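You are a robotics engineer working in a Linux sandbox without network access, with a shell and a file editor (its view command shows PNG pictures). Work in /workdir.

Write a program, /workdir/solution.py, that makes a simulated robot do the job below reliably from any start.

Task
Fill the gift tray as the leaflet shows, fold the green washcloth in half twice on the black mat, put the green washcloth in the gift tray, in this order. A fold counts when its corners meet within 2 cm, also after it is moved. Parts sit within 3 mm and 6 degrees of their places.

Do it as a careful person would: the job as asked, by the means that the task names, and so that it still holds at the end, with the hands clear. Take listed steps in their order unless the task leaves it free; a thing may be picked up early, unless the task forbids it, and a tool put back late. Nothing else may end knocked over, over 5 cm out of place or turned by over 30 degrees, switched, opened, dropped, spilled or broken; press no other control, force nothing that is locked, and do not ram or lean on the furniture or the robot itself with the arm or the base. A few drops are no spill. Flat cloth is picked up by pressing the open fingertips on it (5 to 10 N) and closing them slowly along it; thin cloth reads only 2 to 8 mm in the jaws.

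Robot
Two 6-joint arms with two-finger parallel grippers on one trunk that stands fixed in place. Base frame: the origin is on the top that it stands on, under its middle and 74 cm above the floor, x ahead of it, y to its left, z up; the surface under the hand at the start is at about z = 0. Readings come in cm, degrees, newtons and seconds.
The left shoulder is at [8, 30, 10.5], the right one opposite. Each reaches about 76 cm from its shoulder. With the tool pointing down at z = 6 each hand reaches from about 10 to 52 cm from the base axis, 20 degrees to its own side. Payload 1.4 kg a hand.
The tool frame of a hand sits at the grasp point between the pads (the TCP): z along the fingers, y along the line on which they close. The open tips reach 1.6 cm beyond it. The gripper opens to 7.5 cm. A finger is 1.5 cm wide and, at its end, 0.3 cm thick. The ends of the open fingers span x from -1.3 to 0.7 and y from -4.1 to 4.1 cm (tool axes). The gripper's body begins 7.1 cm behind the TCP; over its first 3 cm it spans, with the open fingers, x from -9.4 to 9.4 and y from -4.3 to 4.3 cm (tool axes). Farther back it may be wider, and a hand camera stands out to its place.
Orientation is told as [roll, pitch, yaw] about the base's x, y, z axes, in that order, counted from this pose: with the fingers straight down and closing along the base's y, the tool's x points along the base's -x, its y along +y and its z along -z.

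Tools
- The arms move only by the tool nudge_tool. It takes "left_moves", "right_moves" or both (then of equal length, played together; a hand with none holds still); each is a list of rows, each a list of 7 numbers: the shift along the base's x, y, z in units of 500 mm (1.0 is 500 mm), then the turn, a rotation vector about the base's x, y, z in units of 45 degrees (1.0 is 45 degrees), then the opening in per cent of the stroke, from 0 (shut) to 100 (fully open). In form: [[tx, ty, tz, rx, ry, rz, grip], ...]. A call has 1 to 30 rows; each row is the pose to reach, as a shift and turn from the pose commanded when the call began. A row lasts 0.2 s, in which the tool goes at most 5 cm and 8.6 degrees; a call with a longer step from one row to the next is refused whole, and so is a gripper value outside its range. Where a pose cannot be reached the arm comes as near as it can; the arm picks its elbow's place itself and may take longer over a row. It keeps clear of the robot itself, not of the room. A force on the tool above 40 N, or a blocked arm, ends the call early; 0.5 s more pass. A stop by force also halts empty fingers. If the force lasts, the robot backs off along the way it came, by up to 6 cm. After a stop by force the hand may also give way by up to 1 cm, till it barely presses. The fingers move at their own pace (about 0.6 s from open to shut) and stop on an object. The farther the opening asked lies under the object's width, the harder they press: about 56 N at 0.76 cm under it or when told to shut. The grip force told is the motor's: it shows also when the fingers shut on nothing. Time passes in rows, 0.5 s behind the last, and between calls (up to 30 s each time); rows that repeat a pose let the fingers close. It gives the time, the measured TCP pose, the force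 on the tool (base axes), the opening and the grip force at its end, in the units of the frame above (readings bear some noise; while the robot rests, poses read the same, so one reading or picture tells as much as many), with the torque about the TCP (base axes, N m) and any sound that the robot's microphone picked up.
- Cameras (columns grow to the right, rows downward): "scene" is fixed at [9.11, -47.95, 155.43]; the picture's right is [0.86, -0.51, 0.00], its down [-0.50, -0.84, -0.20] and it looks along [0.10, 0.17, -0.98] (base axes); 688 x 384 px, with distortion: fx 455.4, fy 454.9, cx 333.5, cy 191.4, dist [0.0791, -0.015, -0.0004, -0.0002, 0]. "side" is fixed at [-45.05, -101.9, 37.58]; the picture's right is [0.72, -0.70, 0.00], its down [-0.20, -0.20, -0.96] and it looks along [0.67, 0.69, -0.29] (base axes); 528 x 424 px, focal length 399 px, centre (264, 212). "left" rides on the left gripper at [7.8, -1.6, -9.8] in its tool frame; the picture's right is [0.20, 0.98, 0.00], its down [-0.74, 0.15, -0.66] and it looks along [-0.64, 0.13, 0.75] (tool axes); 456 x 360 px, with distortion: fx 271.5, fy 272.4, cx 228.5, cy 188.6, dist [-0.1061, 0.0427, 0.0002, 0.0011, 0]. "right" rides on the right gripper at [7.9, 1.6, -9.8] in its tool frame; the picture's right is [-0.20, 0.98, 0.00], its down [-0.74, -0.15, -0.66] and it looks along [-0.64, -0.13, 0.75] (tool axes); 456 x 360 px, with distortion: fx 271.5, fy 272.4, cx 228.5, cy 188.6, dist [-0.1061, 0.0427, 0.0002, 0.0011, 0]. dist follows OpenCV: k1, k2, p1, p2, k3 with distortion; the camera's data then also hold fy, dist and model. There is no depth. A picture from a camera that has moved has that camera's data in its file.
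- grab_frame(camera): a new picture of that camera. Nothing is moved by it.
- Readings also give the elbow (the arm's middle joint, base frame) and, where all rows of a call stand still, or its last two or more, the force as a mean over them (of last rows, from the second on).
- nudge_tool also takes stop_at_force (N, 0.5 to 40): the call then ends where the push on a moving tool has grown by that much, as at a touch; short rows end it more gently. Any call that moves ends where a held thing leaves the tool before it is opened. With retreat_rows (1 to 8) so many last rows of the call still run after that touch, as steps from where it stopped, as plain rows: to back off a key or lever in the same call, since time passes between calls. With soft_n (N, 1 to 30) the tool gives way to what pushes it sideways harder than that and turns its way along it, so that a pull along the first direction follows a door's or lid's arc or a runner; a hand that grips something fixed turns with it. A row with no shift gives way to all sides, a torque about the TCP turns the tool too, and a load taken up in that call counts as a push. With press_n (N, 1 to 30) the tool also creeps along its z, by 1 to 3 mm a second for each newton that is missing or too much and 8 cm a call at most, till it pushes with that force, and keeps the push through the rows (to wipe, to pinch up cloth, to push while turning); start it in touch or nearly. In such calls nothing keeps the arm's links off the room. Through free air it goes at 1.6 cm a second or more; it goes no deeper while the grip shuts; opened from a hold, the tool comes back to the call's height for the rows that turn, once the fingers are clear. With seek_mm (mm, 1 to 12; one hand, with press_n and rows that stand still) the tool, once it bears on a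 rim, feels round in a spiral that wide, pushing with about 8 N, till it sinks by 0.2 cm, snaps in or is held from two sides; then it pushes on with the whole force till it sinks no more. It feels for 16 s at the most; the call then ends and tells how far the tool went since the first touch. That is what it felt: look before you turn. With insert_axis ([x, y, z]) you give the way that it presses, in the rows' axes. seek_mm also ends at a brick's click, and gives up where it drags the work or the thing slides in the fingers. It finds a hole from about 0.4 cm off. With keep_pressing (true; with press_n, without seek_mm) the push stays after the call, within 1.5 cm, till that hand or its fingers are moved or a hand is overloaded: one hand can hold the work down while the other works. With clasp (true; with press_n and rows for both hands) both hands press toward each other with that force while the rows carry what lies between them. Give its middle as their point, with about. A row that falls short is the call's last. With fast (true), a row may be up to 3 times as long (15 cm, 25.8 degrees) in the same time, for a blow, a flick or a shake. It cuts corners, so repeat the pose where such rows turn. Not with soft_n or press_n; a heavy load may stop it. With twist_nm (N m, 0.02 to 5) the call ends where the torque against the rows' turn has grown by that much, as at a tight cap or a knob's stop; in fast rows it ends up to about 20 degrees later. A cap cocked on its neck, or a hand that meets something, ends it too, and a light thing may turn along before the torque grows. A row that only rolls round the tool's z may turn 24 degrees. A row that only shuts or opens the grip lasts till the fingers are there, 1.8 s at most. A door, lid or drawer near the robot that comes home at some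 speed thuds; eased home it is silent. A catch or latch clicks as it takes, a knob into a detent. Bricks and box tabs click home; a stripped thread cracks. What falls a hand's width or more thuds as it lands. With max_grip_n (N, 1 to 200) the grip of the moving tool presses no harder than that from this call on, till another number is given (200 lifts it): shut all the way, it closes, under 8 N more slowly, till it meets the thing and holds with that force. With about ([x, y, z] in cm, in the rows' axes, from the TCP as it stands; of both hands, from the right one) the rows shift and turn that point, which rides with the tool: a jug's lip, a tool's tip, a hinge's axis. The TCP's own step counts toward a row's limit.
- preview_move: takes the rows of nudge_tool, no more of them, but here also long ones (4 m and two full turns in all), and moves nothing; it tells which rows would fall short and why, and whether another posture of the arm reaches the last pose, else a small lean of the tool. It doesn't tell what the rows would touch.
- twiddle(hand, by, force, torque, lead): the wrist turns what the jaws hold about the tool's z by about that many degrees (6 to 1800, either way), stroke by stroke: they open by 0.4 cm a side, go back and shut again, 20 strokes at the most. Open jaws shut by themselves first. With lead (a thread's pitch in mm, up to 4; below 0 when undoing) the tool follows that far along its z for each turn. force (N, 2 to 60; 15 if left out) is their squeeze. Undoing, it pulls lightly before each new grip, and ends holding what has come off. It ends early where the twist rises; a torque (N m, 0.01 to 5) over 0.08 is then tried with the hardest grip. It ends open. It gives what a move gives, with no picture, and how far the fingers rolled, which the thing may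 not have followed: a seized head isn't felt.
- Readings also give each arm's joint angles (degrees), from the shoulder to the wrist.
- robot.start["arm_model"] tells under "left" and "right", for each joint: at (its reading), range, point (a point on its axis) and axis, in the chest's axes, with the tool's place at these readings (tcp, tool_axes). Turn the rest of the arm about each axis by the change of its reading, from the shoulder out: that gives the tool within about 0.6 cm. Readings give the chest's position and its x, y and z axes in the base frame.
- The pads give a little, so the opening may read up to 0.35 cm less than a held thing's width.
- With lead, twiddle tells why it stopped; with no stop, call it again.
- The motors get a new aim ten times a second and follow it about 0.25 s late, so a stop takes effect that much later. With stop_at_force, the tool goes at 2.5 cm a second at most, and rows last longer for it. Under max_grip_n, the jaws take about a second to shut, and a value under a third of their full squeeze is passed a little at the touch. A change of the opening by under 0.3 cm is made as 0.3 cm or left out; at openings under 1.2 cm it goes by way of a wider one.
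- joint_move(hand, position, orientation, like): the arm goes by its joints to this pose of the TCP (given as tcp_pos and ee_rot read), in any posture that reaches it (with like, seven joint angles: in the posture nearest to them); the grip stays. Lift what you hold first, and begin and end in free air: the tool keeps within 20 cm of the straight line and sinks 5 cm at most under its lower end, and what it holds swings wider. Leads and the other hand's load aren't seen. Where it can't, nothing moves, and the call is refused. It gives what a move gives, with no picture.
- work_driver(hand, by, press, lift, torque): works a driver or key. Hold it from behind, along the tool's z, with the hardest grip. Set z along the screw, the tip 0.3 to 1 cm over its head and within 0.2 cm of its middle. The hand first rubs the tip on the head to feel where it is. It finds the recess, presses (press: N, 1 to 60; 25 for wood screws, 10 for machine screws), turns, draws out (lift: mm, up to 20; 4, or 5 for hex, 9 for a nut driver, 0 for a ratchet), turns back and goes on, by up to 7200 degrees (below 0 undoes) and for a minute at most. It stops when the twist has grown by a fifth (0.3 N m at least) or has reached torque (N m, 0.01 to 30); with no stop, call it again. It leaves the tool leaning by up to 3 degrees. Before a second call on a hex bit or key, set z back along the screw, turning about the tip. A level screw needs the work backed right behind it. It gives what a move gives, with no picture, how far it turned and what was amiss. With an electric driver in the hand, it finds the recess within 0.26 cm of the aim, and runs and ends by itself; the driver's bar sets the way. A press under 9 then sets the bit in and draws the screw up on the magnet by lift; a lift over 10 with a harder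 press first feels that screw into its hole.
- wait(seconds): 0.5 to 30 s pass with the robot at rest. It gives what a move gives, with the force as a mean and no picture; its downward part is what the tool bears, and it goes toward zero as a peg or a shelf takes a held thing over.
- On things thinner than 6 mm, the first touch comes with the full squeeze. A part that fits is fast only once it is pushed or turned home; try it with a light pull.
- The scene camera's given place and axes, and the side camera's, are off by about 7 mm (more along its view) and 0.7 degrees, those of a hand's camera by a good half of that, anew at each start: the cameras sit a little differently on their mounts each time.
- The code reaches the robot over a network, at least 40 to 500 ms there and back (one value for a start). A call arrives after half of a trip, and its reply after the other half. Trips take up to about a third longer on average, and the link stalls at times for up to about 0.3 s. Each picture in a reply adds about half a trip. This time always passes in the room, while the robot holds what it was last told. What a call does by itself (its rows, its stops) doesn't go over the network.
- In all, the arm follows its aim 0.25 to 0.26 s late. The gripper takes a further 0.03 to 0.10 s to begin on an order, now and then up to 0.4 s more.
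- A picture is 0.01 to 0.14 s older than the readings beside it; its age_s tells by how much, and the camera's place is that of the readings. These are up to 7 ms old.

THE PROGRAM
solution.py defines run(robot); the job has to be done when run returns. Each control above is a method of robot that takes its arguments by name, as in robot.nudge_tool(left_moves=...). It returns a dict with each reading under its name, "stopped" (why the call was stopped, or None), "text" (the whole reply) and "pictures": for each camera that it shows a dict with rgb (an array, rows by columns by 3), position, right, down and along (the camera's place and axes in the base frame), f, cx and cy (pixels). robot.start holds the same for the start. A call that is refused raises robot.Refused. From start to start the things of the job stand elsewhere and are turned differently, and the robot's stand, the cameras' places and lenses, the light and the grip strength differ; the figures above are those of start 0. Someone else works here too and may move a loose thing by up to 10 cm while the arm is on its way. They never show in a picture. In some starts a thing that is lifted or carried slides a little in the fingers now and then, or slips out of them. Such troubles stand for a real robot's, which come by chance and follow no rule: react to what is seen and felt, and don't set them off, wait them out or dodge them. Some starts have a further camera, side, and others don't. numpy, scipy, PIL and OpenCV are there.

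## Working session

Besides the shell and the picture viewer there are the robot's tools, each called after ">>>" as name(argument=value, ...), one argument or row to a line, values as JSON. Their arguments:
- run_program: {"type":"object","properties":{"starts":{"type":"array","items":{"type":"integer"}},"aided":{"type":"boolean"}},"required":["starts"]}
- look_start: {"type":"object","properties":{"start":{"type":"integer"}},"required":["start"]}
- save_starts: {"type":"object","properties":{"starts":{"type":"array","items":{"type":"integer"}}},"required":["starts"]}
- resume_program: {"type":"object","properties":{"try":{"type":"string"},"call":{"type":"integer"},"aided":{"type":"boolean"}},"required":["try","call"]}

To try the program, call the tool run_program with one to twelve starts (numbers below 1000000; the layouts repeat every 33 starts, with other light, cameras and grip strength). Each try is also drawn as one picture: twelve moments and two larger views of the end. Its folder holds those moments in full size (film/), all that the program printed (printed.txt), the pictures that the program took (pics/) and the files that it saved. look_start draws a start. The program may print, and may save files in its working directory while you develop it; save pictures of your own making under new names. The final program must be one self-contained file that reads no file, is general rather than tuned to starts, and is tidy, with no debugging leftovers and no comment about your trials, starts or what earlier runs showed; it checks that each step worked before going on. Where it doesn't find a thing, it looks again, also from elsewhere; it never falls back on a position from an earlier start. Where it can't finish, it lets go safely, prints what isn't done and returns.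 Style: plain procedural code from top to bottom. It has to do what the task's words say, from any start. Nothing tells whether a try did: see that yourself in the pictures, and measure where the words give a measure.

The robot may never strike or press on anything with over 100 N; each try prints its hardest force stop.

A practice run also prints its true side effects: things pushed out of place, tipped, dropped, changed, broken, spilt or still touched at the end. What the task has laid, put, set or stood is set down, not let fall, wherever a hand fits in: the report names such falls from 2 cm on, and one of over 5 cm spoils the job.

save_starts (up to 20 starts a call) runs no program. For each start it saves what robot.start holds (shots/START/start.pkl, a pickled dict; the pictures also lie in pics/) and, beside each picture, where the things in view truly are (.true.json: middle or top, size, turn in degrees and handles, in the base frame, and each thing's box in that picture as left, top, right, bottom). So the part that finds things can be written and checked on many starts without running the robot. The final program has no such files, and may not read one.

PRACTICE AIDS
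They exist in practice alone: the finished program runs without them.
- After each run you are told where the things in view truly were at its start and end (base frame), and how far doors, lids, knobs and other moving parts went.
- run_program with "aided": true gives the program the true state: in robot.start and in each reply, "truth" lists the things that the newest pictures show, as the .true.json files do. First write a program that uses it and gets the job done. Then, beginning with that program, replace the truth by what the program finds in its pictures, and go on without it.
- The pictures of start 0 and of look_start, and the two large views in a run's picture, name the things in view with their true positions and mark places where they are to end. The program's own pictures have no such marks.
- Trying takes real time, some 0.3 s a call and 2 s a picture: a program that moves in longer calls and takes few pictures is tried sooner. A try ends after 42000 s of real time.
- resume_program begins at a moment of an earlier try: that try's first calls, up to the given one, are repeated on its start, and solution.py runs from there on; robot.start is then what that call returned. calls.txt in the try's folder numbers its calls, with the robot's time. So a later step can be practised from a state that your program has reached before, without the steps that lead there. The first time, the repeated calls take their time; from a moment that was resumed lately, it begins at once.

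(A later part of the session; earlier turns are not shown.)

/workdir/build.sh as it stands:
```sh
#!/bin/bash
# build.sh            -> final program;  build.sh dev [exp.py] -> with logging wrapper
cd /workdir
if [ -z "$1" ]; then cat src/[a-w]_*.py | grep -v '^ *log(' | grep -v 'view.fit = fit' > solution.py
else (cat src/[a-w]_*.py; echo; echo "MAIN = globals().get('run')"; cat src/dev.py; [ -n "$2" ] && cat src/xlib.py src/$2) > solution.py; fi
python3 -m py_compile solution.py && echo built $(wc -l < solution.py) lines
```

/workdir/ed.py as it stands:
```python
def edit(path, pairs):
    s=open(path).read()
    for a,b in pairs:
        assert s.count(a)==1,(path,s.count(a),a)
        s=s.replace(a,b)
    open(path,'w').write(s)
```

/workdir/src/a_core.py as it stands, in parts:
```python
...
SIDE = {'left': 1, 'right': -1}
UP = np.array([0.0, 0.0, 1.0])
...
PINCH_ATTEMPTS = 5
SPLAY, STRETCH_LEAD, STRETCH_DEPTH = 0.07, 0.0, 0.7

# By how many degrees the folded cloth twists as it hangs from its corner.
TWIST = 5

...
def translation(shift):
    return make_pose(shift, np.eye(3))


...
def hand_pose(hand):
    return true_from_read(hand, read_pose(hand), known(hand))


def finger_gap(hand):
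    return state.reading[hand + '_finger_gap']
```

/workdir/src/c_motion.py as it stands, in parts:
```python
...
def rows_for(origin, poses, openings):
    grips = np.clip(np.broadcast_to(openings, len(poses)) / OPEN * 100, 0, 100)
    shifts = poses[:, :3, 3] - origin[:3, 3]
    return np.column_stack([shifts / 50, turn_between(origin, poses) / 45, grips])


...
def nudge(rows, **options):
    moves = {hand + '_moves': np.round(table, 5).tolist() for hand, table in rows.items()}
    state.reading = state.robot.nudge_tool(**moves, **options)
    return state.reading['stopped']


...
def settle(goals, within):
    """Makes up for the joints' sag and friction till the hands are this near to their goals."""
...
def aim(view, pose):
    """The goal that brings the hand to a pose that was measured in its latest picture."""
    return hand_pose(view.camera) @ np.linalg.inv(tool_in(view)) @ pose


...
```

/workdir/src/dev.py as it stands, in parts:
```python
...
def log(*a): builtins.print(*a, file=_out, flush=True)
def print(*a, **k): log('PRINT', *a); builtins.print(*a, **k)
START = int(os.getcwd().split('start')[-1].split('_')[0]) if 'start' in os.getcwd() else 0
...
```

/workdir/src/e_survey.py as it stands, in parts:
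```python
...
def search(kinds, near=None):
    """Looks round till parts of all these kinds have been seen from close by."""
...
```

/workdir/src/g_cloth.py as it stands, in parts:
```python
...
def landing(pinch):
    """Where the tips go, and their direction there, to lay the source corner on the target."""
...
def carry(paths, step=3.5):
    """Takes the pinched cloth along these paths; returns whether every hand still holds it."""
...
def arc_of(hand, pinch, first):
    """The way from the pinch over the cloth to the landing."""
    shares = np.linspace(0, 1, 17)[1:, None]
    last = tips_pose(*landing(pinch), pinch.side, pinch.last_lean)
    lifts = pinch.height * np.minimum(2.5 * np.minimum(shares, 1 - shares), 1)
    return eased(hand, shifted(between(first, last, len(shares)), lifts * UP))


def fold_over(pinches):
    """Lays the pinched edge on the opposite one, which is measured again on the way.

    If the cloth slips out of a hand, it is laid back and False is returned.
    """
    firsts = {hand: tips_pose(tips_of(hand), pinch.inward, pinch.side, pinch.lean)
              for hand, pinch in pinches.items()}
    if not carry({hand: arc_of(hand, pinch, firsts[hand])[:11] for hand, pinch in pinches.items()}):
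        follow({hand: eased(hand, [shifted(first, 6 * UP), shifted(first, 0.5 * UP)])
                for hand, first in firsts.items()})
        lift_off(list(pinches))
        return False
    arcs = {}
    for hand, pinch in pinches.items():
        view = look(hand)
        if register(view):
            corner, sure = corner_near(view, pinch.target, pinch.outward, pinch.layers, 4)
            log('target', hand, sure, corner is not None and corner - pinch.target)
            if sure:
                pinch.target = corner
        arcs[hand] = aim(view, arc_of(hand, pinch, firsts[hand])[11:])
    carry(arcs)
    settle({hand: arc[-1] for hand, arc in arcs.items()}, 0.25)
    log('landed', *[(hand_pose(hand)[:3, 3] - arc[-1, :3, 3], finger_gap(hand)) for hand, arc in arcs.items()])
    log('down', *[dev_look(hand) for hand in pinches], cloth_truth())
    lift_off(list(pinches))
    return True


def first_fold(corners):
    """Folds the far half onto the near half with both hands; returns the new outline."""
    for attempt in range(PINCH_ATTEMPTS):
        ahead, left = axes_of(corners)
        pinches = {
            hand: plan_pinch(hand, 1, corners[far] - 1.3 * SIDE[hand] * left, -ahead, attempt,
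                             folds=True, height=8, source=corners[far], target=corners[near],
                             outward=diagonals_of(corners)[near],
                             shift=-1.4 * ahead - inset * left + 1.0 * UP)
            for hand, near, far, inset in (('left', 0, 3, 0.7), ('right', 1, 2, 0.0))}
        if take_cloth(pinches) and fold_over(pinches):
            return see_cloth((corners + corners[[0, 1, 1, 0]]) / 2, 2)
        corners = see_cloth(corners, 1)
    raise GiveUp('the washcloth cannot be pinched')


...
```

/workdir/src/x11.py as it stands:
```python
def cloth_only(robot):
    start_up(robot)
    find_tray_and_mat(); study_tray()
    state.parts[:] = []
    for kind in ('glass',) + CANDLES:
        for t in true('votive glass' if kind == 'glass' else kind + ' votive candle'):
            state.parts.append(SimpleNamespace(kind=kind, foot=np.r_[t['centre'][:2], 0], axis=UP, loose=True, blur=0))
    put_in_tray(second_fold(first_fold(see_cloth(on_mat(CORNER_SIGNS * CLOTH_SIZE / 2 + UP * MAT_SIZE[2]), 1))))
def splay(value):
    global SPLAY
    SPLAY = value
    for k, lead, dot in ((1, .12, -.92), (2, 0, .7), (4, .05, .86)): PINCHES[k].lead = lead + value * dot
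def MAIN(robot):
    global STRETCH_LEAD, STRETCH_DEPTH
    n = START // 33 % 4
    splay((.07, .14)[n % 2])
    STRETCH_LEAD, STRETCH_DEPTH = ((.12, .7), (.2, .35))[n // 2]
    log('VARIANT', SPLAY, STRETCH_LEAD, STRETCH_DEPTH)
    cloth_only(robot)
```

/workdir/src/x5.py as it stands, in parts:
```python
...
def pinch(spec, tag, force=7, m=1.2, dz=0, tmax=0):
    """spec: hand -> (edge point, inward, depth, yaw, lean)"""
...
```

```bash
cd /workdir && cat > sm6.py <<'E'
# sm6.py RUNS: one line per first fold
import sys,re,glob,numpy as np
f=lambda a:' '.join('%4.1f'%x for x in np.ravel(a))
nums=lambda l:[float(x) for x in re.findall(r'-?\d+\.?\d*',l)]
T=lambda l:np.array(eval(l.split('TRUE')[1].split('f1')[0]))
def pos(l,h):
    m=re.search(r'\| %s \[([^\]]*)\]'%h,l); return None if m is None else np.array(nums(m.group(1)))
for r in sys.argv[1:]:
  for d in sorted(glob.glob('runs/%s_*'%r),key=lambda d:int(d.split('start')[1].split('_')[0])):
    P={};down=None;two=None;landed=None;move=None
    for l in open(d+'/out.txt'):
        if l.startswith('SEEN 2') and 'TRUE' in l: two=T(l); break
        if l.startswith('pinched'): p=nums(l)
        if l.startswith('#') and ' pic ' not in l:
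            if landed is not None and move is None: move={h:pos(l,h)-P[h] for h in 'lr'}
            for h in 'lr':
                if pos(l,h) is not None: P[h]=pos(l,h)
        if l.startswith('landed'): landed=nums(l)
        if l.startswith('down'): down=T(l)
    if two is None: continue
    o=[]
    for h,i,a,b in(('l',0,3,0),('r',4,2,1)):
        o.append('g %.2f %.2f off %s spring %s down %s -> %s'%(p[i+3],landed[i+3],f(landed[i:i+1]),f(move[h][:2]),'' if down is None else f(down[a]-down[b]),f(two[a]-two[b])))
    print(r,'%4s'%d.split('start')[1],' || '.join(o))
E
python3 sm6.py 019 022 023
```

```text
019   45 g 0.36 0.33 off  0.2 spring -0.2  0.2 down  -> -0.1 -0.7  1.3 || g 0.36 0.36 off  0.1 spring -0.4 -0.3 down  -> -0.1 -0.2  1.2
019   59 g 0.46 0.46 off  0.2 spring -0.2  0.1 down  ->  0.0 -0.8  1.3 || g 0.56 0.36 off  0.1 spring -0.3 -0.1 down  -> -0.1 -0.1  1.1
019   62 g 0.32 0.32 off  0.0 spring -0.2  0.3 down  -> -0.2 -0.7  1.4 || g 0.34 0.34 off  0.1 spring -0.2 -0.3 down  ->  0.0 -0.2  1.2
019   66 g 0.53 0.33 off  0.2 spring -0.4  0.2 down  -> -0.1 -0.9  1.3 || g 0.36 0.36 off  0.2 spring -0.2 -0.2 down  -> -0.2 -0.1  1.2
019   67 g 0.35 0.32 off  0.1 spring -0.3  0.2 down  ->  0.1 -0.7  1.3 || g 0.53 0.35 off  0.1 spring -0.4 -0.5 down  -> -0.1 -0.3  1.1
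019   68 g 0.33 0.33 off  0.2 spring -0.7  0.2 down  -> -0.1 -0.9  1.3 || g 0.36 0.36 off  0.1 spring -0.2 -0.4 down  ->  0.1 -0.2  1.3
019   70 g 0.35 0.32 off  0.1 spring -0.2  0.1 down  -> -0.2 -0.9  1.3 || g 0.35 0.35 off  0.1 spring -0.4 -0.3 down  -> -0.1  0.0  1.2
019   71 g 0.51 0.49 off  0.1 spring -0.9  0.6 down  -> -0.2 -1.0  1.4 || g 0.36 0.34 off  0.1 spring -0.2  0.0 down  -> -0.2  0.0  1.2
019   72 g 0.52 0.50 off  0.2 spring -0.5  0.3 down  ->  0.0 -0.9  1.3 || g 0.53 0.52 off  0.2 spring -0.7 -0.3 down  -> -0.2 -0.2  1.2
019   73 g 0.34 0.34 off  0.0 spring -0.0  0.2 down  -> -0.1 -1.0  1.4 || g 0.54 0.51 off  0.1 spring -0.3 -0.1 down  ->  0.0 -0.5  1.2
019   74 g 0.34 0.34 off  0.2 spring -0.9  0.5 down  -> -0.2 -1.0  1.3 || g 0.36 0.36 off  0.0 spring -0.4 -0.5 down  -> -0.1 -0.2  1.2
019   75 g 0.35 0.35 off  0.2 spring -0.4  0.1 down  -> -0.2 -0.8  1.3 || g 0.37 0.35 off  0.1 spring -0.1 -0.2 down  ->  0.0 -0.2  1.2
022   79 g 0.75 0.38 off  0.1 spring -1.0 -0.5 down  2.1 -0.9  0.7 -> -0.2 -0.8  1.3 || g 0.58 0.38 off -0.2 spring -1.0 -0.7 down  3.3  2.1  1.2 -> -0.6  0.6  1.2
022   85 g 0.50 0.48 off  0.1 spring -0.0  0.1 down  1.9 -1.2  0.7 -> -0.7 -1.6  1.3 || g 0.62 0.40 off  0.4 spring -2.0 -0.1 down  3.9  1.9  1.4 -> -0.7  0.1  0.9
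022   90 g 0.40 0.38 off  0.3 spring -1.2 -0.4 down  2.2 -1.2  0.5 -> -0.3 -1.4  1.4 || g 0.60 0.33 off  0.1 spring -1.2 -0.4 down  3.5  2.0  1.1 ->  0.9  0.6  1.7
022  112 g 0.35 0.35 off  0.2 spring -0.4  0.1 down  2.0 -1.1  0.6 -> -0.6 -1.5  1.3 || g 0.70 0.44 off  0.5 spring -3.0 -1.2 down  4.6  2.1  1.1 ->  0.1  0.3  0.6
022  118 g 0.36 0.36 off  0.2 spring -1.0 -0.7 down  2.1 -1.0  0.6 -> -0.1 -1.0  1.4 || g 0.76 0.42 off  0.2 spring -1.3 -0.3 down  1.4  2.3  1.1 -> -2.9  0.4  0.4
022  123 g 0.38 0.36 off  0.1 spring -0.1 -0.0 down  2.3 -1.0  0.8 ->  0.4 -0.9  1.3 || g 0.58 0.58 off  0.1 spring -1.1 -0.6 down  4.3  1.9  1.3 ->  0.2  0.4  1.3
022  145 g 0.57 0.35 off  0.2 spring -0.7 -0.1 down  2.0 -1.0  0.5 -> -0.4 -1.1  1.3 || g 0.66 0.40 off  0.2 spring -2.6 -0.7 down  3.9  2.2  1.1 -> -0.6  0.3  0.4
022  151 g 0.37 0.35 off  0.1 spring -0.8 -0.4 down  2.1 -1.2  0.5 -> -0.3 -1.6  1.3 || g 0.61 0.61 off  0.3 spring -1.7 -0.9 down  4.0  2.3  1.1 ->  0.0  0.5  0.6
022  156 g 0.75 0.38 off  0.1 spring -0.0  0.1 down  2.1 -0.9  0.9 ->  0.0 -0.8  1.3 || g 0.70 0.41 off -0.0 spring -1.2 -0.6 down  3.5  2.4  2.4 -> -0.3  0.1  0.6
022  178 g 0.52 0.52 off  0.2 spring -0.9 -0.0 down  2.2 -1.2  0.5 -> -0.4 -1.4  1.3 || g 0.70 0.41 off  0.3 spring -2.4 -1.4 down  4.1  2.3  1.3 -> -0.4  0.0  0.7
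022  184 g 0.35 0.35 off  0.1 spring -1.3 -0.3 down  2.1 -0.9  0.5 -> -0.4 -1.3  1.3 || g 0.46 0.44 off  0.3 spring -1.8 -0.7 down  4.2  2.0  1.4 -> -0.7  0.0  0.5
022  189 g 0.38 0.35 off  0.2 spring -0.9 -0.4 down  2.2 -0.9  0.5 ->  0.1 -0.9  1.3 || g 0.35 0.35 off  0.1 spring -0.8 -0.0 down  3.5  1.9  1.3 ->  0.4  0.4  1.4
023   79 g 0.58 0.35 off  0.2 spring -0.4  0.0 down  2.1 -1.0  0.6 -> -0.6 -1.2  1.2 || g 0.61 0.64 off  0.3 spring -2.9  0.0 down  3.2  2.6  2.2 -> -0.6  0.1  0.5
023   85 g 0.55 0.36 off  0.0 spring -0.1  0.0 down  1.9 -0.9  0.5 -> -0.7 -1.1  1.2 || g 0.63 0.62 off  0.2 spring -1.3  0.0 down  3.2  1.8  1.3 -> -0.8  0.0  0.4
023   90 g 0.38 0.35 off  0.2 spring -1.1 -0.6 down  2.3 -1.0  0.4 ->  0.1 -1.2  1.4 || g 0.78 0.33 off  0.1 spring -0.6 -0.6 down  3.2  1.9  0.9 ->  0.4  0.9  1.6
023  112 g 0.64 0.35 off  0.1 spring -0.3 -0.1 down  2.0 -1.1  0.7 ->  0.1 -1.0  1.4 || g 0.33 0.31 off  0.4 spring -1.6 -0.6 down  3.5  1.9  1.1 ->  0.4  0.5  1.6
023  118 g 0.59 0.36 off -0.1 spring -0.3 -0.1 down  2.1 -0.9  0.7 -> -0.6 -1.2  1.2 || g 0.59 0.59 off  0.3 spring -1.7  0.4 down  3.6  1.9  1.2 -> -0.5  0.2  0.5
023  123 g 0.38 0.36 off  0.2 spring  0.0  0.1 down  2.2 -0.9  0.8 -> -0.1 -0.9  1.3 || g 0.55 0.29 off  0.2 spring -2.3 -1.2 down  3.6  2.6  2.7 ->  0.1 -0.1  0.8
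023  145 g 0.35 0.35 off  0.1 spring -0.3  0.0 down  1.9 -0.8  0.6 -> -1.0 -1.5  1.2 || g 0.40 0.37 off  0.3 spring -2.1 -1.6 down  3.8  2.3  1.3 -> -0.6 -0.5  0.7
023  151 g 0.53 0.50 off  0.2 spring -0.9 -0.3 down  2.3 -1.2  0.6 ->  0.1 -1.4  1.4 || g 0.64 0.37 off  0.3 spring -1.5  0.4 down  3.4  2.0  1.7 ->  2.1  2.4  2.1
023  156 g 0.35 0.35 off  0.1 spring -0.3 -0.2 down  1.9 -1.0  0.4 ->  0.1 -1.1  1.4 || g 0.35 0.32 off  0.0 spring -0.1 -0.0 down  3.4  1.9  0.9 ->  0.7  0.8  1.5
023  178 g 0.52 0.49 off  0.2 spring -0.4 -0.3 down  2.1 -1.1  0.6 ->  0.3 -1.1  1.4 || g 0.67 0.32 off  0.1 spring -0.9 -0.4 down  4.6  1.5  0.9 ->  1.7  0.5  1.6
023  184 g 0.57 0.35 off  0.2 spring -0.6 -0.5 down  2.2 -0.9  0.5 ->  0.0 -1.1  1.2 || g 0.65 0.36 off  0.3 spring -1.3  0.1 down  3.6  2.1  1.9 -> -0.5 -0.2  0.6
023  189 g 0.60 0.35 off  0.2 spring -0.4 -0.0 down  2.1 -1.1  0.6 ->  0.2 -1.1  1.4 || g 0.35 0.33 off  0.1 spring -0.6 -0.2 down  3.4  1.8  1.1 ->  0.6  0.7  1.6
```

```bash
cd /workdir && python3 - <<'E'
from ed import edit
edit('src/g_cloth.py', [
("""        arcs[hand] = aim(view, arc_of(hand, pinch, firsts[hand])[11:])
    carry(arcs)
    settle({hand: arc[-1] for hand, arc in arcs.items()}, 0.25)
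    log('landed', *[(hand_pose(hand)[:3, 3] - arc[-1, :3, 3], finger_gap(hand)) for hand, arc in arcs.items()])
""",
"""        arcs[hand] = aim(view, arc_of(hand, pinch, firsts[hand])[11:])
    carry(arcs)
    settle({hand: arc[-1] for hand, arc in arcs.items()}, 0.2)
    log('above', *[(hand_pose(hand)[:3, 3] - arc[-1, :3, 3], finger_gap(hand)) for hand, arc in arcs.items()])
    sinking = translation(np.outer([0.5, 1], -LAST_DROP * UP))
    nudge({hand: rows_for(np.eye(4), sinking, 0) for hand in pinches})
    log('landed', *[(hand_pose(hand)[:3, 3] - arc[-1, :3, 3] + LAST_DROP * UP, finger_gap(hand)) for hand, arc in arcs.items()])
"""),
("""    \"\"\"The way from the pinch over the cloth to the landing.\"\"\"
""", """    \"\"\"The way from the pinch over the cloth to just above the landing.\"\"\"
"""),
("""    lifts = pinch.height * np.minimum(2.5 * np.minimum(shares, 1 - shares), 1)
""", """    lifts = np.clip(2.5 * pinch.height * np.minimum(shares, 1 - shares), LAST_DROP, pinch.height)
"""),
("corners[far] - 1.3 * SIDE[hand] * left,", "corners[far] - SIDE_IN[hand] * SIDE[hand] * left,"),
])
edit('src/a_core.py', [
("SPLAY, STRETCH_LEAD, STRETCH_DEPTH = 0.07, 0.0, 0.7\n", "SPLAY, STRETCH_LEAD, STRETCH_DEPTH = 0.07, 0.0, 0.7\nLAST_DROP = 1.5\nSIDE_IN = {'left': 1.3, 'right': 1.3}\n"),
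])
E
python3 - <<'E'
s=open('/workdir/src/x11.py').read()
s=s[:s.index('def MAIN')]+'''def MAIN(robot):
    global STRETCH_LEAD, STRETCH_DEPTH
    n = START // 33 % 4
    STRETCH_LEAD, STRETCH_DEPTH = .12, (.3, -.2)[n % 2]
    SIDE_IN['right'] = (1.3, 2.1)[n // 2]
    log('VARIANT', STRETCH_DEPTH, SIDE_IN['right'])
    cloth_only(robot)
'''
open('/workdir/src/x11.py','w').write(s)
E
./build.sh dev x11.py
```

```text
built 2162 lines
```

>>> run_program(
  starts=[112,79,145,178,85,118,151,184,90,123,156,189],
  aided=true,
)

```text
start 112: the program ran to its end; ended at 151 s after 92 calls; force stops 0; side effects: none; picture: runs/024_start112/film.png
truly, at the start (base frame, cm): votive glass middle [11.4, -13.8, 1.8], turned 115.0 degrees; pink votive candle middle [21.2, -30.0, 3.4], turned 126.0 degrees; votive glass middle [27.4, -20.6, 1.8], turned 86.0 degrees; cream votive candle middle [40.4, -20.9, 3.4], turned -73.0 degrees; votive glass middle [54.9, -22.4, 1.8], turned 16.0 degrees; purple votive candle middle [33.2, -41.9, 3.4], turned 178.0 degrees; votive glass middle [31.2, -30.9, 1.8], turned 52.0 degrees; blue votive candle middle [22.0, -37.7, 3.4], turned 178.0 degrees; green washcloth middle [29.9, 31.4, 0.6], its own corners [[14.9, 45.6, 0.6], [15.6, 17.5, 0.6], [44.0, 17.7, 0.6], [43.3, 45.8, 0.6]], 100% lying open; black mat top [29.8, 31.5, 0.3], turned -90.0 degrees; gift tray top [28.8, 1.6, 0.6], turned -90.0 degrees; leaflet middle [56.3, 6.6, 13.3], turned -91.0 degrees; gift tray middle [28.8, -2.0, 1.4], turned -90.0 degrees; waxed wick middle [72.0, -30.7, 6.5], turned 90.0 degrees; waxed wick middle [72.0, -25.9, 6.5], turned 90.0 degrees; waxed wick middle [72.0, -35.5, 6.5], turned 90.0 degrees
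truly, at the end (base frame, cm): votive glass middle [11.4, -13.8, 1.8], turned 115.0 degrees; pink votive candle middle [21.2, -30.0, 3.4], turned 126.0 degrees; votive glass middle [27.4, -20.6, 1.8], turned 86.0 degrees; cream votive candle middle [40.4, -20.9, 3.4], turned -73.0 degrees; votive glass middle [54.9, -22.4, 1.8], turned 16.0 degrees; purple votive candle middle [33.2, -41.9, 3.4], turned 178.0 degrees; votive glass middle [31.2, -30.9, 1.8], turned 52.0 degrees; blue votive candle middle [22.0, -37.7, 3.4], turned 178.0 degrees; green washcloth middle [28.8, 4.2, 1.9], its own corners [[24.2, -4.5, 2.3], [23.5, -1.1, 0.9], [23.2, -2.6, 1.5], [23.6, -4.4, 1.0]], 29% lying open; black mat top [29.8, 31.5, 0.3], turned -90.0 degrees; gift tray top [28.8, 1.6, 0.6], turned -90.0 degrees; gift tray middle [28.8, -2.0, 1.4], turned -90.0 degrees; leaflet middle [56.3, 6.6, 13.3], turned -91.0 degrees; candle lid middle [72.8, -9.0, 8.2], turned 110.0 degrees; waxed wick middle [72.0, -25.9, 6.5], turned 90.0 degrees

start 79: the program ran to its end; ended at 138 s after 91 calls; force stops 0; side effects: none; picture: runs/024_start79/film.png
truly, at the start (base frame, cm): votive glass middle [11.4, -13.8, 1.8], turned 115.0 degrees; pink votive candle middle [21.2, -30.0, 3.4], turned 126.0 degrees; votive glass middle [27.4, -20.6, 1.8], turned 86.0 degrees; cream votive candle middle [40.4, -20.9, 3.4], turned -73.0 degrees; votive glass middle [54.9, -22.4, 1.8], turned 16.0 degrees; purple votive candle middle [33.2, -41.9, 3.4], turned 178.0 degrees; votive glass middle [31.2, -30.9, 1.8], turned 52.0 degrees; blue votive candle middle [22.0, -37.7, 3.4], turned 178.0 degrees; green washcloth middle [29.9, 31.4, 0.6], its own corners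 [[14.9, 45.6, 0.6], [15.6, 17.5, 0.6], [44.0, 17.7, 0.6], [43.3, 45.8, 0.6]], 100% lying open; black mat top [29.8, 31.5, 0.3], turned -90.0 degrees; gift tray top [28.8, 1.6, 0.6], turned -90.0 degrees; leaflet middle [56.3, 6.6, 13.3], turned -91.0 degrees; gift tray middle [28.8, -2.0, 1.4], turned -90.0 degrees; waxed wick middle [72.0, -30.7, 6.5], turned 90.0 degrees; waxed wick middle [72.0, -25.9, 6.5], turned 90.0 degrees; waxed wick middle [72.0, -35.5, 6.5], turned 90.0 degrees
truly, at the end (base frame, cm): votive glass middle [11.4, -13.8, 1.8], turned 115.0 degrees; pink votive candle middle [21.2, -30.0, 3.4], turned 126.0 degrees; votive glass middle [27.4, -20.6, 1.8], turned 86.0 degrees; cream votive candle middle [40.4, -20.9, 3.4], turned -73.0 degrees; votive glass middle [54.9, -22.4, 1.8], turned 16.0 degrees; purple votive candle middle [33.2, -41.9, 3.4], turned 178.0 degrees; votive glass middle [31.2, -30.9, 1.8], turned 52.0 degrees; blue votive candle middle [22.0, -37.7, 3.4], turned 178.0 degrees; green washcloth middle [30.0, 3.8, 2.2], its own corners [[24.5, -4.4, 2.6], [25.1, -1.8, 0.9], [23.8, -1.8, 1.0], [23.7, -4.3, 0.9]], 27% lying open; black mat top [29.8, 31.5, 0.3], turned -90.0 degrees; gift tray top [28.8, 1.6, 0.6], turned -90.0 degrees; gift tray middle [28.8, -2.0, 1.4], turned -90.0 degrees; leaflet middle [56.3, 6.6, 13.3], turned -91.0 degrees; waxed wick middle [72.0, -25.9, 6.5], turned 90.0 degrees

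start 145: the program ran to its end; ended at 136 s after 90 calls; force stops 0; side effects: none; picture: runs/024_start145/film.png
truly, at the start (base frame, cm): votive glass middle [11.4, -13.8, 1.8], turned 115.0 degrees; pink votive candle middle [21.2, -30.0, 3.4], turned 126.0 degrees; votive glass middle [27.4, -20.6, 1.8], turned 86.0 degrees; cream votive candle middle [40.4, -20.9, 3.4], turned -73.0 degrees; votive glass middle [54.9, -22.4, 1.8], turned 16.0 degrees; purple votive candle middle [33.2, -41.9, 3.4], turned 178.0 degrees; votive glass middle [31.2, -30.9, 1.8], turned 52.0 degrees; blue votive candle middle [22.0, -37.7, 3.4], turned 178.0 degrees; green washcloth middle [29.9, 31.4, 0.6], its own corners [[14.9, 45.6, 0.6], [15.6, 17.5, 0.6], [44.0, 17.7, 0.6], [43.3, 45.8, 0.6]], 100% lying open; black mat top [29.8, 31.5, 0.3], turned -90.0 degrees; gift tray top [28.8, 1.6, 0.6], turned -90.0 degrees; leaflet middle [56.3, 6.6, 13.3], turned -91.0 degrees; gift tray middle [28.8, -2.0, 1.4], turned -90.0 degrees; waxed wick middle [72.0, -30.7, 6.5], turned 90.0 degrees; waxed wick middle [72.0, -25.9, 6.5], turned 90.0 degrees; waxed wick middle [72.0, -35.5, 6.5], turned 90.0 degrees
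truly, at the end (base frame, cm): votive glass middle [11.4, -13.8, 1.8], turned 115.0 degrees; pink votive candle middle [21.2, -30.0, 3.4], turned 126.0 degrees; votive glass middle [27.4, -20.6, 1.8], turned 86.0 degrees; cream votive candle middle [40.4, -20.9, 3.4], turned -73.0 degrees; votive glass middle [54.9, -22.4, 1.8], turned 16.0 degrees; purple votive candle middle [33.2, -41.9, 3.4], turned 178.0 degrees; votive glass middle [31.2, -30.9, 1.8], turned 52.0 degrees; blue votive candle middle [22.0, -37.7, 3.4], turned 178.0 degrees; green washcloth middle [29.7, 3.6, 2.2], its own corners [[24.5, -4.8, 2.2], [24.5, -1.4, 0.9], [23.6, -2.3, 1.1], [24.0, -4.7, 0.9]], 27% lying open; black mat top [29.8, 31.5, 0.3], turned -90.0 degrees; gift tray top [28.8, 1.6, 0.6], turned -90.0 degrees; gift tray middle [28.8, -2.0, 1.4], turned -90.0 degrees; leaflet middle [56.3, 6.6, 13.3], turned -91.0 degrees; candle lid middle [72.8, -9.0, 8.2], turned 110.0 degrees; finished candle middle [72.8, -9.0, 4.3], turned 110.0 degrees; waxed wick middle [72.0, -25.9, 6.5], turned 90.0 degrees

start 178: the program ran to its end; ended at 165 s after 94 calls; force stops 0; side effects: none; picture: runs/024_start178/film.png
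truly, at the start (base frame, cm): votive glass middle [11.4, -13.8, 1.8], turned 115.0 degrees; pink votive candle middle [21.2, -30.0, 3.4], turned 126.0 degrees; votive glass middle [27.4, -20.6, 1.8], turned 86.0 degrees; cream votive candle middle [40.4, -20.9, 3.4], turned -73.0 degrees; votive glass middle [54.9, -22.4, 1.8], turned 16.0 degrees; purple votive candle middle [33.2, -41.9, 3.4], turned 178.0 degrees; votive glass middle [31.2, -30.9, 1.8], turned 52.0 degrees; blue votive candle middle [22.0, -37.7, 3.4], turned 178.0 degrees; green washcloth middle [29.9, 31.4, 0.6], its own corners [[14.9, 45.6, 0.6], [15.6, 17.5, 0.6], [44.0, 17.7, 0.6], [43.3, 45.8, 0.6]], 100% lying open; black mat top [29.8, 31.5, 0.3], turned -90.0 degrees; gift tray top [28.8, 1.6, 0.6], turned -90.0 degrees; leaflet middle [56.3, 6.6, 13.3], turned -91.0 degrees; gift tray middle [28.8, -2.0, 1.4], turned -90.0 degrees; waxed wick middle [72.0, -30.7, 6.5], turned 90.0 degrees; waxed wick middle [72.0, -25.9, 6.5], turned 90.0 degrees; waxed wick middle [72.0, -35.5, 6.5], turned 90.0 degrees
truly, at the end (base frame, cm): votive glass middle [11.4, -13.8, 1.8], turned 115.0 degrees; pink votive candle middle [21.2, -30.0, 3.4], turned 126.0 degrees; votive glass middle [27.4, -20.6, 1.8], turned 86.0 degrees; cream votive candle middle [40.4, -20.9, 3.4], turned -73.0 degrees; votive glass middle [54.9, -22.4, 1.8], turned 16.0 degrees; purple votive candle middle [33.2, -41.9, 3.4], turned 178.0 degrees; votive glass middle [31.2, -30.9, 1.8], turned 52.0 degrees; blue votive candle middle [22.0, -37.7, 3.4], turned 178.0 degrees; green washcloth middle [28.9, 5.7, 2.1], its own corners [[23.9, -4.3, 2.5], [20.7, 16.8, 0.6], [23.6, -1.9, 0.9], [23.2, -4.3, 0.9]],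 36% lying open; black mat top [29.8, 31.5, 0.3], turned -90.0 degrees; gift tray top [28.8, 1.6, 0.6], turned -90.0 degrees; gift tray middle [28.8, -2.0, 1.4], turned -90.0 degrees; leaflet middle [56.3, 6.6, 13.3], turned -91.0 degrees; candle lid middle [72.8, -9.0, 8.2], turned 110.0 degrees; waxed wick middle [72.0, -25.9, 6.5], turned 90.0 degrees
EXC (goals, 4), *bay_box()).max() > 1.0:
              ~~~~~~~~~^^^^^^^^^^
  File "solution.py", line 1725, in see_cloth
    raise GiveUp(f'the washcloth does not lie square: its sides are {sides.round(1)} cm')
<run_path>.GiveUp: the washcloth does not lie square: its sides are [21.3 13.2 14.1 16.6] cm

start 85: the program ran to its end; ended at 181 s after 88 calls; force stops 0; side effects: none; picture: runs/024_start85/film.png
truly, at the start (base frame, cm): votive glass middle [35.7, -24.2, 1.8], turned 9.0 degrees; pink votive candle middle [19.0, -39.6, 3.4], turned 53.0 degrees; votive glass middle [44.7, -40.7, 1.8], turned -91.0 degrees; cream votive candle middle [49.3, -26.6, 3.4], turned 111.0 degrees; votive glass middle [24.9, -22.3, 1.8], turned 18.0 degrees; purple votive candle middle [16.7, -24.6, 3.4], turned 151.0 degrees; votive glass middle [11.7, -13.1, 1.8], turned 172.0 degrees; blue votive candle middle [-4.0, -13.9, 3.4], turned -118.0 degrees; green washcloth middle [29.9, 31.4, 0.6], its own corners [[14.9, 45.6, 0.6], [15.6, 17.5, 0.6], [44.0, 17.7, 0.6], [43.3, 45.8, 0.6]], 100% lying open; black mat top [29.8, 31.5, 0.3], turned -90.0 degrees; gift tray top [28.8, 1.6, 0.6], turned -90.0 degrees; gift tray middle [28.8, -2.0, 1.4], turned -90.0 degrees; leaflet middle [56.7, 5.0, 13.3], turned -90.0 degrees; waxed wick middle [72.0, -30.7, 6.5], turned 90.0 degrees; waxed wick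 middle [72.0, -25.9, 6.5], turned 90.0 degrees; waxed wick middle [72.0, -35.5, 6.5], turned 90.0 degrees
truly, at the end (base frame, cm): votive glass middle [35.7, -24.2, 1.8], turned 9.0 degrees; pink votive candle middle [19.0, -39.6, 3.4], turned 53.0 degrees; votive glass middle [44.7, -40.7, 1.8], turned -91.0 degrees; cream votive candle middle [49.3, -26.6, 3.4], turned 111.0 degrees; votive glass middle [24.9, -22.3, 1.8], turned 18.0 degrees; votive glass middle [11.7, -13.1, 1.8], turned 172.0 degrees; blue votive candle middle [-4.0, -13.9, 3.4], turned -118.0 degrees; green washcloth middle [29.4, 4.7, 2.2], its own corners [[24.3, -3.9, 2.5], [24.0, -0.4, 0.9], [23.3, -1.1, 1.5], [23.3, -3.4, 1.0]], 28% lying open; black mat top [29.8, 31.5, 0.3], turned -90.0 degrees; gift tray top [28.8, 1.6, 0.6], turned -90.0 degrees; gift tray middle [28.8, -2.0, 1.4], turned -90.0 degrees; leaflet middle [56.7, 5.0, 13.3], turned -90.0 degrees; candle lid middle [72.8, -9.0, 8.2], turned 110.0 degrees; finished candle middle [72.8, -9.0, 4.3], turned 110.0 degrees; waxed wick middle [72.0, -25.9, 6.5], turned 90.0 degrees

start 118: the program ran to its end; ended at 314 s after 175 calls; force stops 0; side effects: none; picture: runs/024_start118/film.png
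truly, at the start (base frame, cm): votive glass middle [35.7, -24.2, 1.8], turned 9.0 degrees; pink votive candle middle [19.0, -39.6, 3.4], turned 53.0 degrees; votive glass middle [44.7, -40.7, 1.8], turned -91.0 degrees; cream votive candle middle [49.3, -26.6, 3.4], turned 111.0 degrees; votive glass middle [24.9, -22.3, 1.8], turned 18.0 degrees; purple votive candle middle [16.7, -24.6, 3.4], turned 151.0 degrees; votive glass middle [11.7, -13.1, 1.8], turned 172.0 degrees; blue votive candle middle [-4.0, -13.9, 3.4], turned -118.0 degrees; green washcloth middle [29.9, 31.4, 0.6], its own corners [[14.9, 45.6, 0.6], [15.6, 17.5, 0.6], [44.0, 17.7, 0.6], [43.3, 45.8, 0.6]], 100% lying open; black mat top [29.8, 31.5, 0.3], turned -90.0 degrees; gift tray top [28.8, 1.6, 0.6], turned -90.0 degrees; gift tray middle [28.8, -2.0, 1.4], turned -90.0 degrees; leaflet middle [56.7, 5.0, 13.3], turned -90.0 degrees; waxed wick middle [72.0, -30.7, 6.5], turned 90.0 degrees; waxed wick middle [72.0, -25.9, 6.5], turned 90.0 degrees; waxed wick middle [72.0, -35.5, 6.5], turned 90.0 degrees
truly, at the end (base frame, cm): votive glass middle [35.7, -24.2, 1.8], turned 9.0 degrees; pink votive candle middle [19.0, -39.6, 3.4], turned 53.0 degrees; votive glass middle [44.7, -40.7, 1.8], turned -91.0 degrees; cream votive candle middle [49.3, -26.6, 3.4], turned 111.0 degrees; votive glass middle [24.9, -22.3, 1.8], turned 18.0 degrees; purple votive candle middle [16.7, -24.6, 3.4], turned 151.0 degrees; votive glass middle [11.7, -13.1, 1.8], turned 172.0 degrees; blue votive candle middle [-4.0, -13.9, 3.4], turned -118.0 degrees; green washcloth middle [29.1, 4.4, 2.3], its own corners [[24.3, -4.5, 2.5], [25.4, -1.1, 0.9], [24.1, -2.5, 0.9], [23.7, -4.7, 0.9]],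 29% lying open; black mat top [29.8, 31.5, 0.3], turned -90.0 degrees; gift tray top [28.8, 1.6, 0.6], turned -90.0 degrees; gift tray middle [28.8, -2.0, 1.4], turned -90.0 degrees; leaflet middle [56.7, 5.0, 13.3], turned -90.0 degrees; waxed wick middle [72.0, -25.9, 6.5], turned 90.0 degrees
EXC (goals, 4), *bay_box()).max() > 1.0:
              ~~~~~~~~~^^^^^^^^^^
  File "solution.py", line 1725, in see_cloth
    raise GiveUp(f'the washcloth does not lie square: its sides are {sides.round(1)} cm')
<run_path>.GiveUp: the washcloth does not lie square: its sides are [14.  12.8 13.5 15.2] cm

start 151: the program ran to its end; ended at 141 s after 90 calls; force stops 0; side effects: none; picture: runs/024_start151/film.png
truly, at the start (base frame, cm): votive glass middle [35.7, -24.2, 1.8], turned 9.0 degrees; pink votive candle middle [19.0, -39.6, 3.4], turned 53.0 degrees; votive glass middle [44.7, -40.7, 1.8], turned -91.0 degrees; cream votive candle middle [49.3, -26.6, 3.4], turned 111.0 degrees; votive glass middle [24.9, -22.3, 1.8], turned 18.0 degrees; purple votive candle middle [16.7, -24.6, 3.4], turned 151.0 degrees; votive glass middle [11.7, -13.1, 1.8], turned 172.0 degrees; blue votive candle middle [-4.0, -13.9, 3.4], turned -118.0 degrees; green washcloth middle [29.9, 31.4, 0.6], its own corners [[14.9, 45.6, 0.6], [15.6, 17.5, 0.6], [44.0, 17.7, 0.6], [43.3, 45.8, 0.6]], 100% lying open; black mat top [29.8, 31.5, 0.3], turned -90.0 degrees; gift tray top [28.8, 1.6, 0.6], turned -90.0 degrees; gift tray middle [28.8, -2.0, 1.4], turned -90.0 degrees; leaflet middle [56.7, 5.0, 13.3], turned -90.0 degrees; waxed wick middle [72.0, -30.7, 6.5], turned 90.0 degrees; waxed wick middle [72.0, -25.9, 6.5], turned 90.0 degrees; waxed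 wick middle [72.0, -35.5, 6.5], turned 90.0 degrees
truly, at the end (base frame, cm): votive glass middle [35.7, -24.2, 1.8], turned 9.0 degrees; pink votive candle middle [19.0, -39.6, 3.4], turned 53.0 degrees; votive glass middle [44.7, -40.7, 1.8], turned -91.0 degrees; cream votive candle middle [49.3, -26.6, 3.4], turned 111.0 degrees; votive glass middle [24.9, -22.3, 1.8], turned 18.0 degrees; purple votive candle middle [16.7, -24.6, 3.4], turned 151.0 degrees; votive glass middle [11.7, -13.1, 1.8], turned 172.0 degrees; blue votive candle middle [-4.0, -13.9, 3.4], turned -118.0 degrees; green washcloth middle [29.0, 4.6, 2.3], its own corners [[24.1, -3.8, 2.4], [24.4, -1.6, 0.9], [23.6, -1.7, 1.4], [23.6, -3.6, 0.9]], 26% lying open; black mat top [29.8, 31.5, 0.3], turned -90.0 degrees; gift tray top [28.8, 1.6, 0.6], turned -90.0 degrees; gift tray middle [28.8, -2.0, 1.4], turned -90.0 degrees; leaflet middle [56.7, 5.0, 13.3], turned -90.0 degrees; waxed wick middle [72.0, -25.9, 6.5], turned 90.0 degrees

start 184: the program ran to its end; ended at 165 s after 93 calls; force stops 0; side effects: none; picture: runs/024_start184/film.png
truly, at the start (base frame, cm): votive glass middle [35.7, -24.2, 1.8], turned 9.0 degrees; pink votive candle middle [19.0, -39.6, 3.4], turned 53.0 degrees; votive glass middle [44.7, -40.7, 1.8], turned -91.0 degrees; cream votive candle middle [49.3, -26.6, 3.4], turned 111.0 degrees; votive glass middle [24.9, -22.3, 1.8], turned 18.0 degrees; purple votive candle middle [16.7, -24.6, 3.4], turned 151.0 degrees; votive glass middle [11.7, -13.1, 1.8], turned 172.0 degrees; blue votive candle middle [-4.0, -13.9, 3.4], turned -118.0 degrees; green washcloth middle [29.9, 31.4, 0.6], its own corners [[14.9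, 45.6, 0.6], [15.6, 17.5, 0.6], [44.0, 17.7, 0.6], [43.3, 45.8, 0.6]], 100% lying open; black mat top [29.8, 31.5, 0.3], turned -90.0 degrees; gift tray top [28.8, 1.6, 0.6], turned -90.0 degrees; gift tray middle [28.8, -2.0, 1.4], turned -90.0 degrees; leaflet middle [56.7, 5.0, 13.3], turned -90.0 degrees; waxed wick middle [72.0, -30.7, 6.5], turned 90.0 degrees; waxed wick middle [72.0, -25.9, 6.5], turned 90.0 degrees; waxed wick middle [72.0, -35.5, 6.5], turned 90.0 degrees
truly, at the end (base frame, cm): votive glass middle [35.7, -24.2, 1.8], turned 9.0 degrees; pink votive candle middle [19.0, -39.6, 3.4], turned 53.0 degrees; votive glass middle [44.7, -40.7, 1.8], turned -91.0 degrees; cream votive candle middle [49.3, -26.6, 3.4], turned 111.0 degrees; votive glass middle [24.9, -22.3, 1.8], turned 18.0 degrees; purple votive candle middle [16.7, -24.6, 3.4], turned 151.0 degrees; votive glass middle [11.7, -13.1, 1.8], turned 172.0 degrees; blue votive candle middle [-4.0, -13.9, 3.4], turned -118.0 degrees; green washcloth middle [29.4, 4.0, 2.2], its own corners [[24.0, -4.2, 2.8], [24.1, -1.5, 0.9], [23.4, -2.3, 1.3], [23.4, -4.0, 1.1]], 27% lying open; black mat top [29.8, 31.5, 0.3], turned -90.0 degrees; gift tray top [28.8, 1.6, 0.6], turned -90.0 degrees; gift tray middle [28.8, -2.0, 1.4], turned -90.0 degrees; leaflet middle [56.7, 5.0, 13.3], turned -90.0 degrees; waxed wick middle [72.0, -25.9, 6.5], turned 90.0 degrees

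start 90: the program ran to its end; ended at 172 s after 90 calls; force stops 0; side effects: none; picture: runs/024_start90/film.png
truly, at the start (base frame, cm): votive glass middle [41.0, -30.2, 1.8], turned -65.0 degrees; pink votive candle middle [24.4, -38.7, 3.4], turned -125.0 degrees; votive glass middle [58.9, -28.3, 1.8], turned 29.0 degrees; cream votive candle middle [9.3, -12.8, 3.4], turned 41.0 degrees; votive glass middle [33.8, -42.2, 1.8], turned 137.0 degrees; purple votive candle middle [50.1, -20.2, 3.4], turned 82.0 degrees; votive glass middle [41.8, -22.2, 1.8], turned 89.0 degrees; blue votive candle middle [26.7, -23.9, 3.4], turned -41.0 degrees; green washcloth middle [30.2, 30.5, 0.6], its own corners [[15.0, 44.4, 0.6], [16.2, 16.3, 0.6], [44.5, 17.1, 0.6], [43.4, 45.2, 0.6]], 100% lying open; black mat top [29.8, 31.5, 0.3], turned -90.0 degrees; gift tray top [28.8, 1.6, 0.6], turned -90.0 degrees; gift tray middle [28.8, -2.0, 1.4], turned -90.0 degrees; leaflet middle [56.7, 5.0, 13.3], turned -90.0 degrees; waxed wick middle [72.0, -30.7, 6.5], turned 90.0 degrees; waxed wick middle [72.0, -25.9, 6.5], turned 90.0 degrees; waxed wick middle [72.0, -35.5, 6.5], turned 90.0 degrees
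truly, at the end (base frame, cm): votive glass middle [41.0, -30.2, 1.8], turned -65.0 degrees; pink votive candle middle [24.4, -38.7, 3.4], turned -125.0 degrees; votive glass middle [58.9, -28.3, 1.8], turned 29.0 degrees; cream votive candle middle [9.3, -12.8, 3.4], turned 41.0 degrees; votive glass middle [33.8, -42.2, 1.8], turned 137.0 degrees; purple votive candle middle [50.1, -20.2, 3.4], turned 82.0 degrees; votive glass middle [41.8, -22.2, 1.8], turned 89.0 degrees; blue votive candle middle [26.7, -23.9, 3.4], turned -41.0 degrees; green washcloth middle [29.8, 3.4, 2.1], its own corners [[24.3, -4.8, 2.4], [24.5, -1.8, 0.9], [24.0, -2.9, 1.2], [23.7, -4.7, 0.9]], 28% lying open; black mat top [29.8, 31.5, 0.3], turned -90.0 degrees; gift tray top [28.8, 1.6, 0.6], turned -90.0 degrees; gift tray middle [28.8, -2.0, 1.4], turned -90.0 degrees; leaflet middle [56.7, 5.0, 13.3], turned -90.0 degrees; candle lid middle [72.8, -9.0, 8.2], turned 110.0 degrees; finished candle middle [72.8, -9.0, 4.3], turned 110.0 degrees; waxed wick middle [72.0, -25.9, 6.5], turned 90.0 degrees

start 123: the program ran to its end; ended at 146 s after 91 calls; force stops 0; side effects: none; picture: runs/024_start123/film.png
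truly, at the start (base frame, cm): votive glass middle [41.0, -30.2, 1.8], turned -65.0 degrees; pink votive candle middle [24.4, -38.7, 3.4], turned -125.0 degrees; votive glass middle [58.9, -28.3, 1.8], turned 29.0 degrees; cream votive candle middle [9.3, -12.8, 3.4], turned 41.0 degrees; votive glass middle [33.8, -42.2, 1.8], turned 137.0 degrees; purple votive candle middle [50.1, -20.2, 3.4], turned 82.0 degrees; votive glass middle [41.8, -22.2, 1.8], turned 89.0 degrees; blue votive candle middle [26.7, -23.9, 3.4], turned -41.0 degrees; green washcloth middle [30.2, 30.5, 0.6], its own corners [[15.0, 44.4, 0.6], [16.2, 16.3, 0.6], [44.5, 17.1, 0.6], [43.4, 45.2, 0.6]], 100% lying open; black mat top [29.8, 31.5, 0.3], turned -90.0 degrees; gift tray top [28.8, 1.6, 0.6], turned -90.0 degrees; gift tray middle [28.8, -2.0, 1.4], turned -90.0 degrees; leaflet middle [56.7, 5.0, 13.3], turned -90.0 degrees; waxed wick middle [72.0, -30.7, 6.5], turned 90.0 degrees; waxed wick middle [72.0, -25.9, 6.5], turned 90.0 degrees; waxed wick middle [72.0, -35.5, 6.5], turned 90.0 degrees
truly, at the end (base frame, cm): votive glass middle [41.0, -30.2, 1.8], turned -65.0 degrees; pink votive candle middle [24.4, -38.7, 3.4], turned -125.0 degrees; votive glass middle [58.9, -28.3, 1.8], turned 29.0 degrees; cream votive candle middle [9.3, -12.8, 3.4], turned 41.0 degrees; votive glass middle [33.8, -42.2, 1.8], turned 137.0 degrees; purple votive candle middle [50.1, -20.2, 3.4], turned 82.0 degrees; votive glass middle [41.8, -22.2, 1.8], turned 89.0 degrees; blue votive candle middle [26.7, -23.9, 3.4], turned -41.0 degrees; green washcloth middle [29.2, 4.1, 2.2], its own corners [[24.9, -5.0, 2.6], [24.4, -1.1, 0.9], [23.4, -2.6, 1.2], [23.7, -5.0, 0.9]], 29%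 lying open; black mat top [29.8, 31.5, 0.3], turned -90.0 degrees; gift tray top [28.8, 1.6, 0.6], turned -90.0 degrees; gift tray middle [28.8, -2.0, 1.4], turned -90.0 degrees; leaflet middle [56.7, 5.0, 13.3], turned -90.0 degrees; candle lid middle [72.8, -9.0, 8.2], turned 110.0 degrees; waxed wick middle [72.0, -25.9, 6.5], turned 90.0 degrees

start 156: the program ran to its end; ended at 153 s after 94 calls; force stops 0; side effects: none; picture: runs/024_start156/film.png
truly, at the start (base frame, cm): votive glass middle [41.0, -30.2, 1.8], turned -65.0 degrees; pink votive candle middle [24.4, -38.7, 3.4], turned -125.0 degrees; votive glass middle [58.9, -28.3, 1.8], turned 29.0 degrees; cream votive candle middle [9.3, -12.8, 3.4], turned 41.0 degrees; votive glass middle [33.8, -42.2, 1.8], turned 137.0 degrees; purple votive candle middle [50.1, -20.2, 3.4], turned 82.0 degrees; votive glass middle [41.8, -22.2, 1.8], turned 89.0 degrees; blue votive candle middle [26.7, -23.9, 3.4], turned -41.0 degrees; green washcloth middle [30.2, 30.5, 0.6], its own corners [[15.0, 44.4, 0.6], [16.2, 16.3, 0.6], [44.5, 17.1, 0.6], [43.4, 45.2, 0.6]], 100% lying open; black mat top [29.8, 31.5, 0.3], turned -90.0 degrees; gift tray top [28.8, 1.6, 0.6], turned -90.0 degrees; gift tray middle [28.8, -2.0, 1.4], turned -90.0 degrees; leaflet middle [56.7, 5.0, 13.3], turned -90.0 degrees; waxed wick middle [72.0, -30.7, 6.5], turned 90.0 degrees; waxed wick middle [72.0, -25.9, 6.5], turned 90.0 degrees; waxed wick middle [72.0, -35.5, 6.5], turned 90.0 degrees
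truly, at the end (base frame, cm): votive glass middle [41.0, -30.2, 1.8], turned -65.0 degrees; pink votive candle middle [24.4, -38.7, 3.4], turned -125.0 degrees; votive glass middle [58.9, -28.3, 1.8], turned 29.0 degrees; cream votive candle middle [9.3, -12.8, 3.4], turned 41.0 degrees; votive glass middle [33.8, -42.2, 1.8], turned 137.0 degrees; purple votive candle middle [50.1, -20.2, 3.4], turned 82.0 degrees; votive glass middle [41.8, -22.2, 1.8], turned 89.0 degrees; blue votive candle middle [26.7, -23.9, 3.4], turned -41.0 degrees; green washcloth middle [29.6, 5.9, 2.1], its own corners [[23.9, -3.5, 2.8], [21.3, 16.5, 0.6], [24.1, -1.6, 0.9], [23.8, -3.7, 0.9]], 36% lying open; black mat top [29.8, 31.5, 0.3], turned -90.0 degrees; gift tray top [28.8, 1.6, 0.6], turned -90.0 degrees; gift tray middle [28.8, -2.0, 1.4], turned -90.0 degrees; leaflet middle [56.7, 5.0, 13.3], turned -90.0 degrees; candle lid middle [72.8, -9.0, 8.2], turned 110.0 degrees; finished candle middle [72.8, -9.0, 4.3], turned 110.0 degrees; waxed wick middle [72.0, -25.9, 6.5], turned 90.0 degrees
EXC (goals, 4), *bay_box()).max() > 1.0:
              ~~~~~~~~~^^^^^^^^^^
  File "solution.py", line 1725, in see_cloth
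    raise GiveUp(f'the washcloth does not lie square: its sides are {sides.round(1)} cm')
<run_path>.GiveUp: the washcloth does not lie square: its sides are [20.4 12.6 14.  17. ] cm

start 189: the program ran to its end; ended at 140 s after 91 calls; force stops 0; side effects: none; picture: runs/024_start189/film.png
truly, at the start (base frame, cm): votive glass middle [41.0, -30.2, 1.8], turned -65.0 degrees; pink votive candle middle [24.4, -38.7, 3.4], turned -125.0 degrees; votive glass middle [58.9, -28.3, 1.8], turned 29.0 degrees; cream votive candle middle [9.3, -12.8, 3.4], turned 41.0 degrees; votive glass middle [33.8, -42.2, 1.8], turned 137.0 degrees; purple votive candle middle [50.1, -20.2, 3.4], turned 82.0 degrees; votive glass middle [41.8, -22.2, 1.8], turned 89.0 degrees; blue votive candle middle [26.7, -23.9, 3.4], turned -41.0 degrees; green washcloth middle [30.2, 30.5, 0.6], its own corners [[15.0, 44.4, 0.6], [16.2, 16.3, 0.6], [44.5, 17.1, 0.6], [43.4, 45.2, 0.6]], 100% lying open; black mat top [29.8, 31.5, 0.3], turned -90.0 degrees; gift tray top [28.8, 1.6, 0.6], turned -90.0 degrees; gift tray middle [28.8, -2.0, 1.4], turned -90.0 degrees; leaflet middle [56.7, 5.0, 13.3], turned -90.0 degrees; waxed wick middle [72.0, -30.7, 6.5], turned 90.0 degrees; waxed wick middle [72.0, -25.9, 6.5], turned 90.0 degrees; waxed wick middle [72.0, -35.5, 6.5], turned 90.0 degrees
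truly, at the end (base frame, cm): votive glass middle [41.0, -30.2, 1.8], turned -65.0 degrees; pink votive candle middle [24.4, -38.7, 3.4], turned -125.0 degrees; votive glass middle [58.9, -28.3, 1.8], turned 29.0 degrees; cream votive candle middle [9.3, -12.8, 3.4], turned 41.0 degrees; votive glass middle [33.8, -42.2, 1.8], turned 137.0 degrees; purple votive candle middle [50.1, -20.2, 3.4], turned 82.0 degrees; votive glass middle [41.8, -22.2, 1.8], turned 89.0 degrees; blue votive candle middle [26.7, -23.9, 3.4], turned -41.0 degrees; green washcloth middle [28.6, 5.3, 2.1], its own corners [[24.4, -4.6, 2.7], [20.1, 15.1, 0.7], [23.3, -2.7, 1.3], [23.5, -5.1, 1.0]], 37% lying open; black mat top [29.8, 31.5, 0.3], turned -90.0 degrees; gift tray top [28.8, 1.6, 0.6], turned -90.0 degrees; gift tray middle [28.8, -2.0, 1.4], turned -90.0 degrees; leaflet middle [56.7, 5.0, 13.3], turned -90.0 degrees; candle lid middle [72.8, -9.0, 8.2], turned 110.0 degrees; waxed wick middle [72.0, -25.9, 6.5], turned 90.0 degrees
EXC (goals, 4), *bay_box()).max() > 1.0:
              ~~~~~~~~~^^^^^^^^^^
  File "solution.py", line 1725, in see_cloth
    raise GiveUp(f'the washcloth does not lie square: its sides are {sides.round(1)} cm')
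<run_path>.GiveUp: the washcloth does not lie square: its sides are [20.6 13.2 13.7 16.3] cm
```

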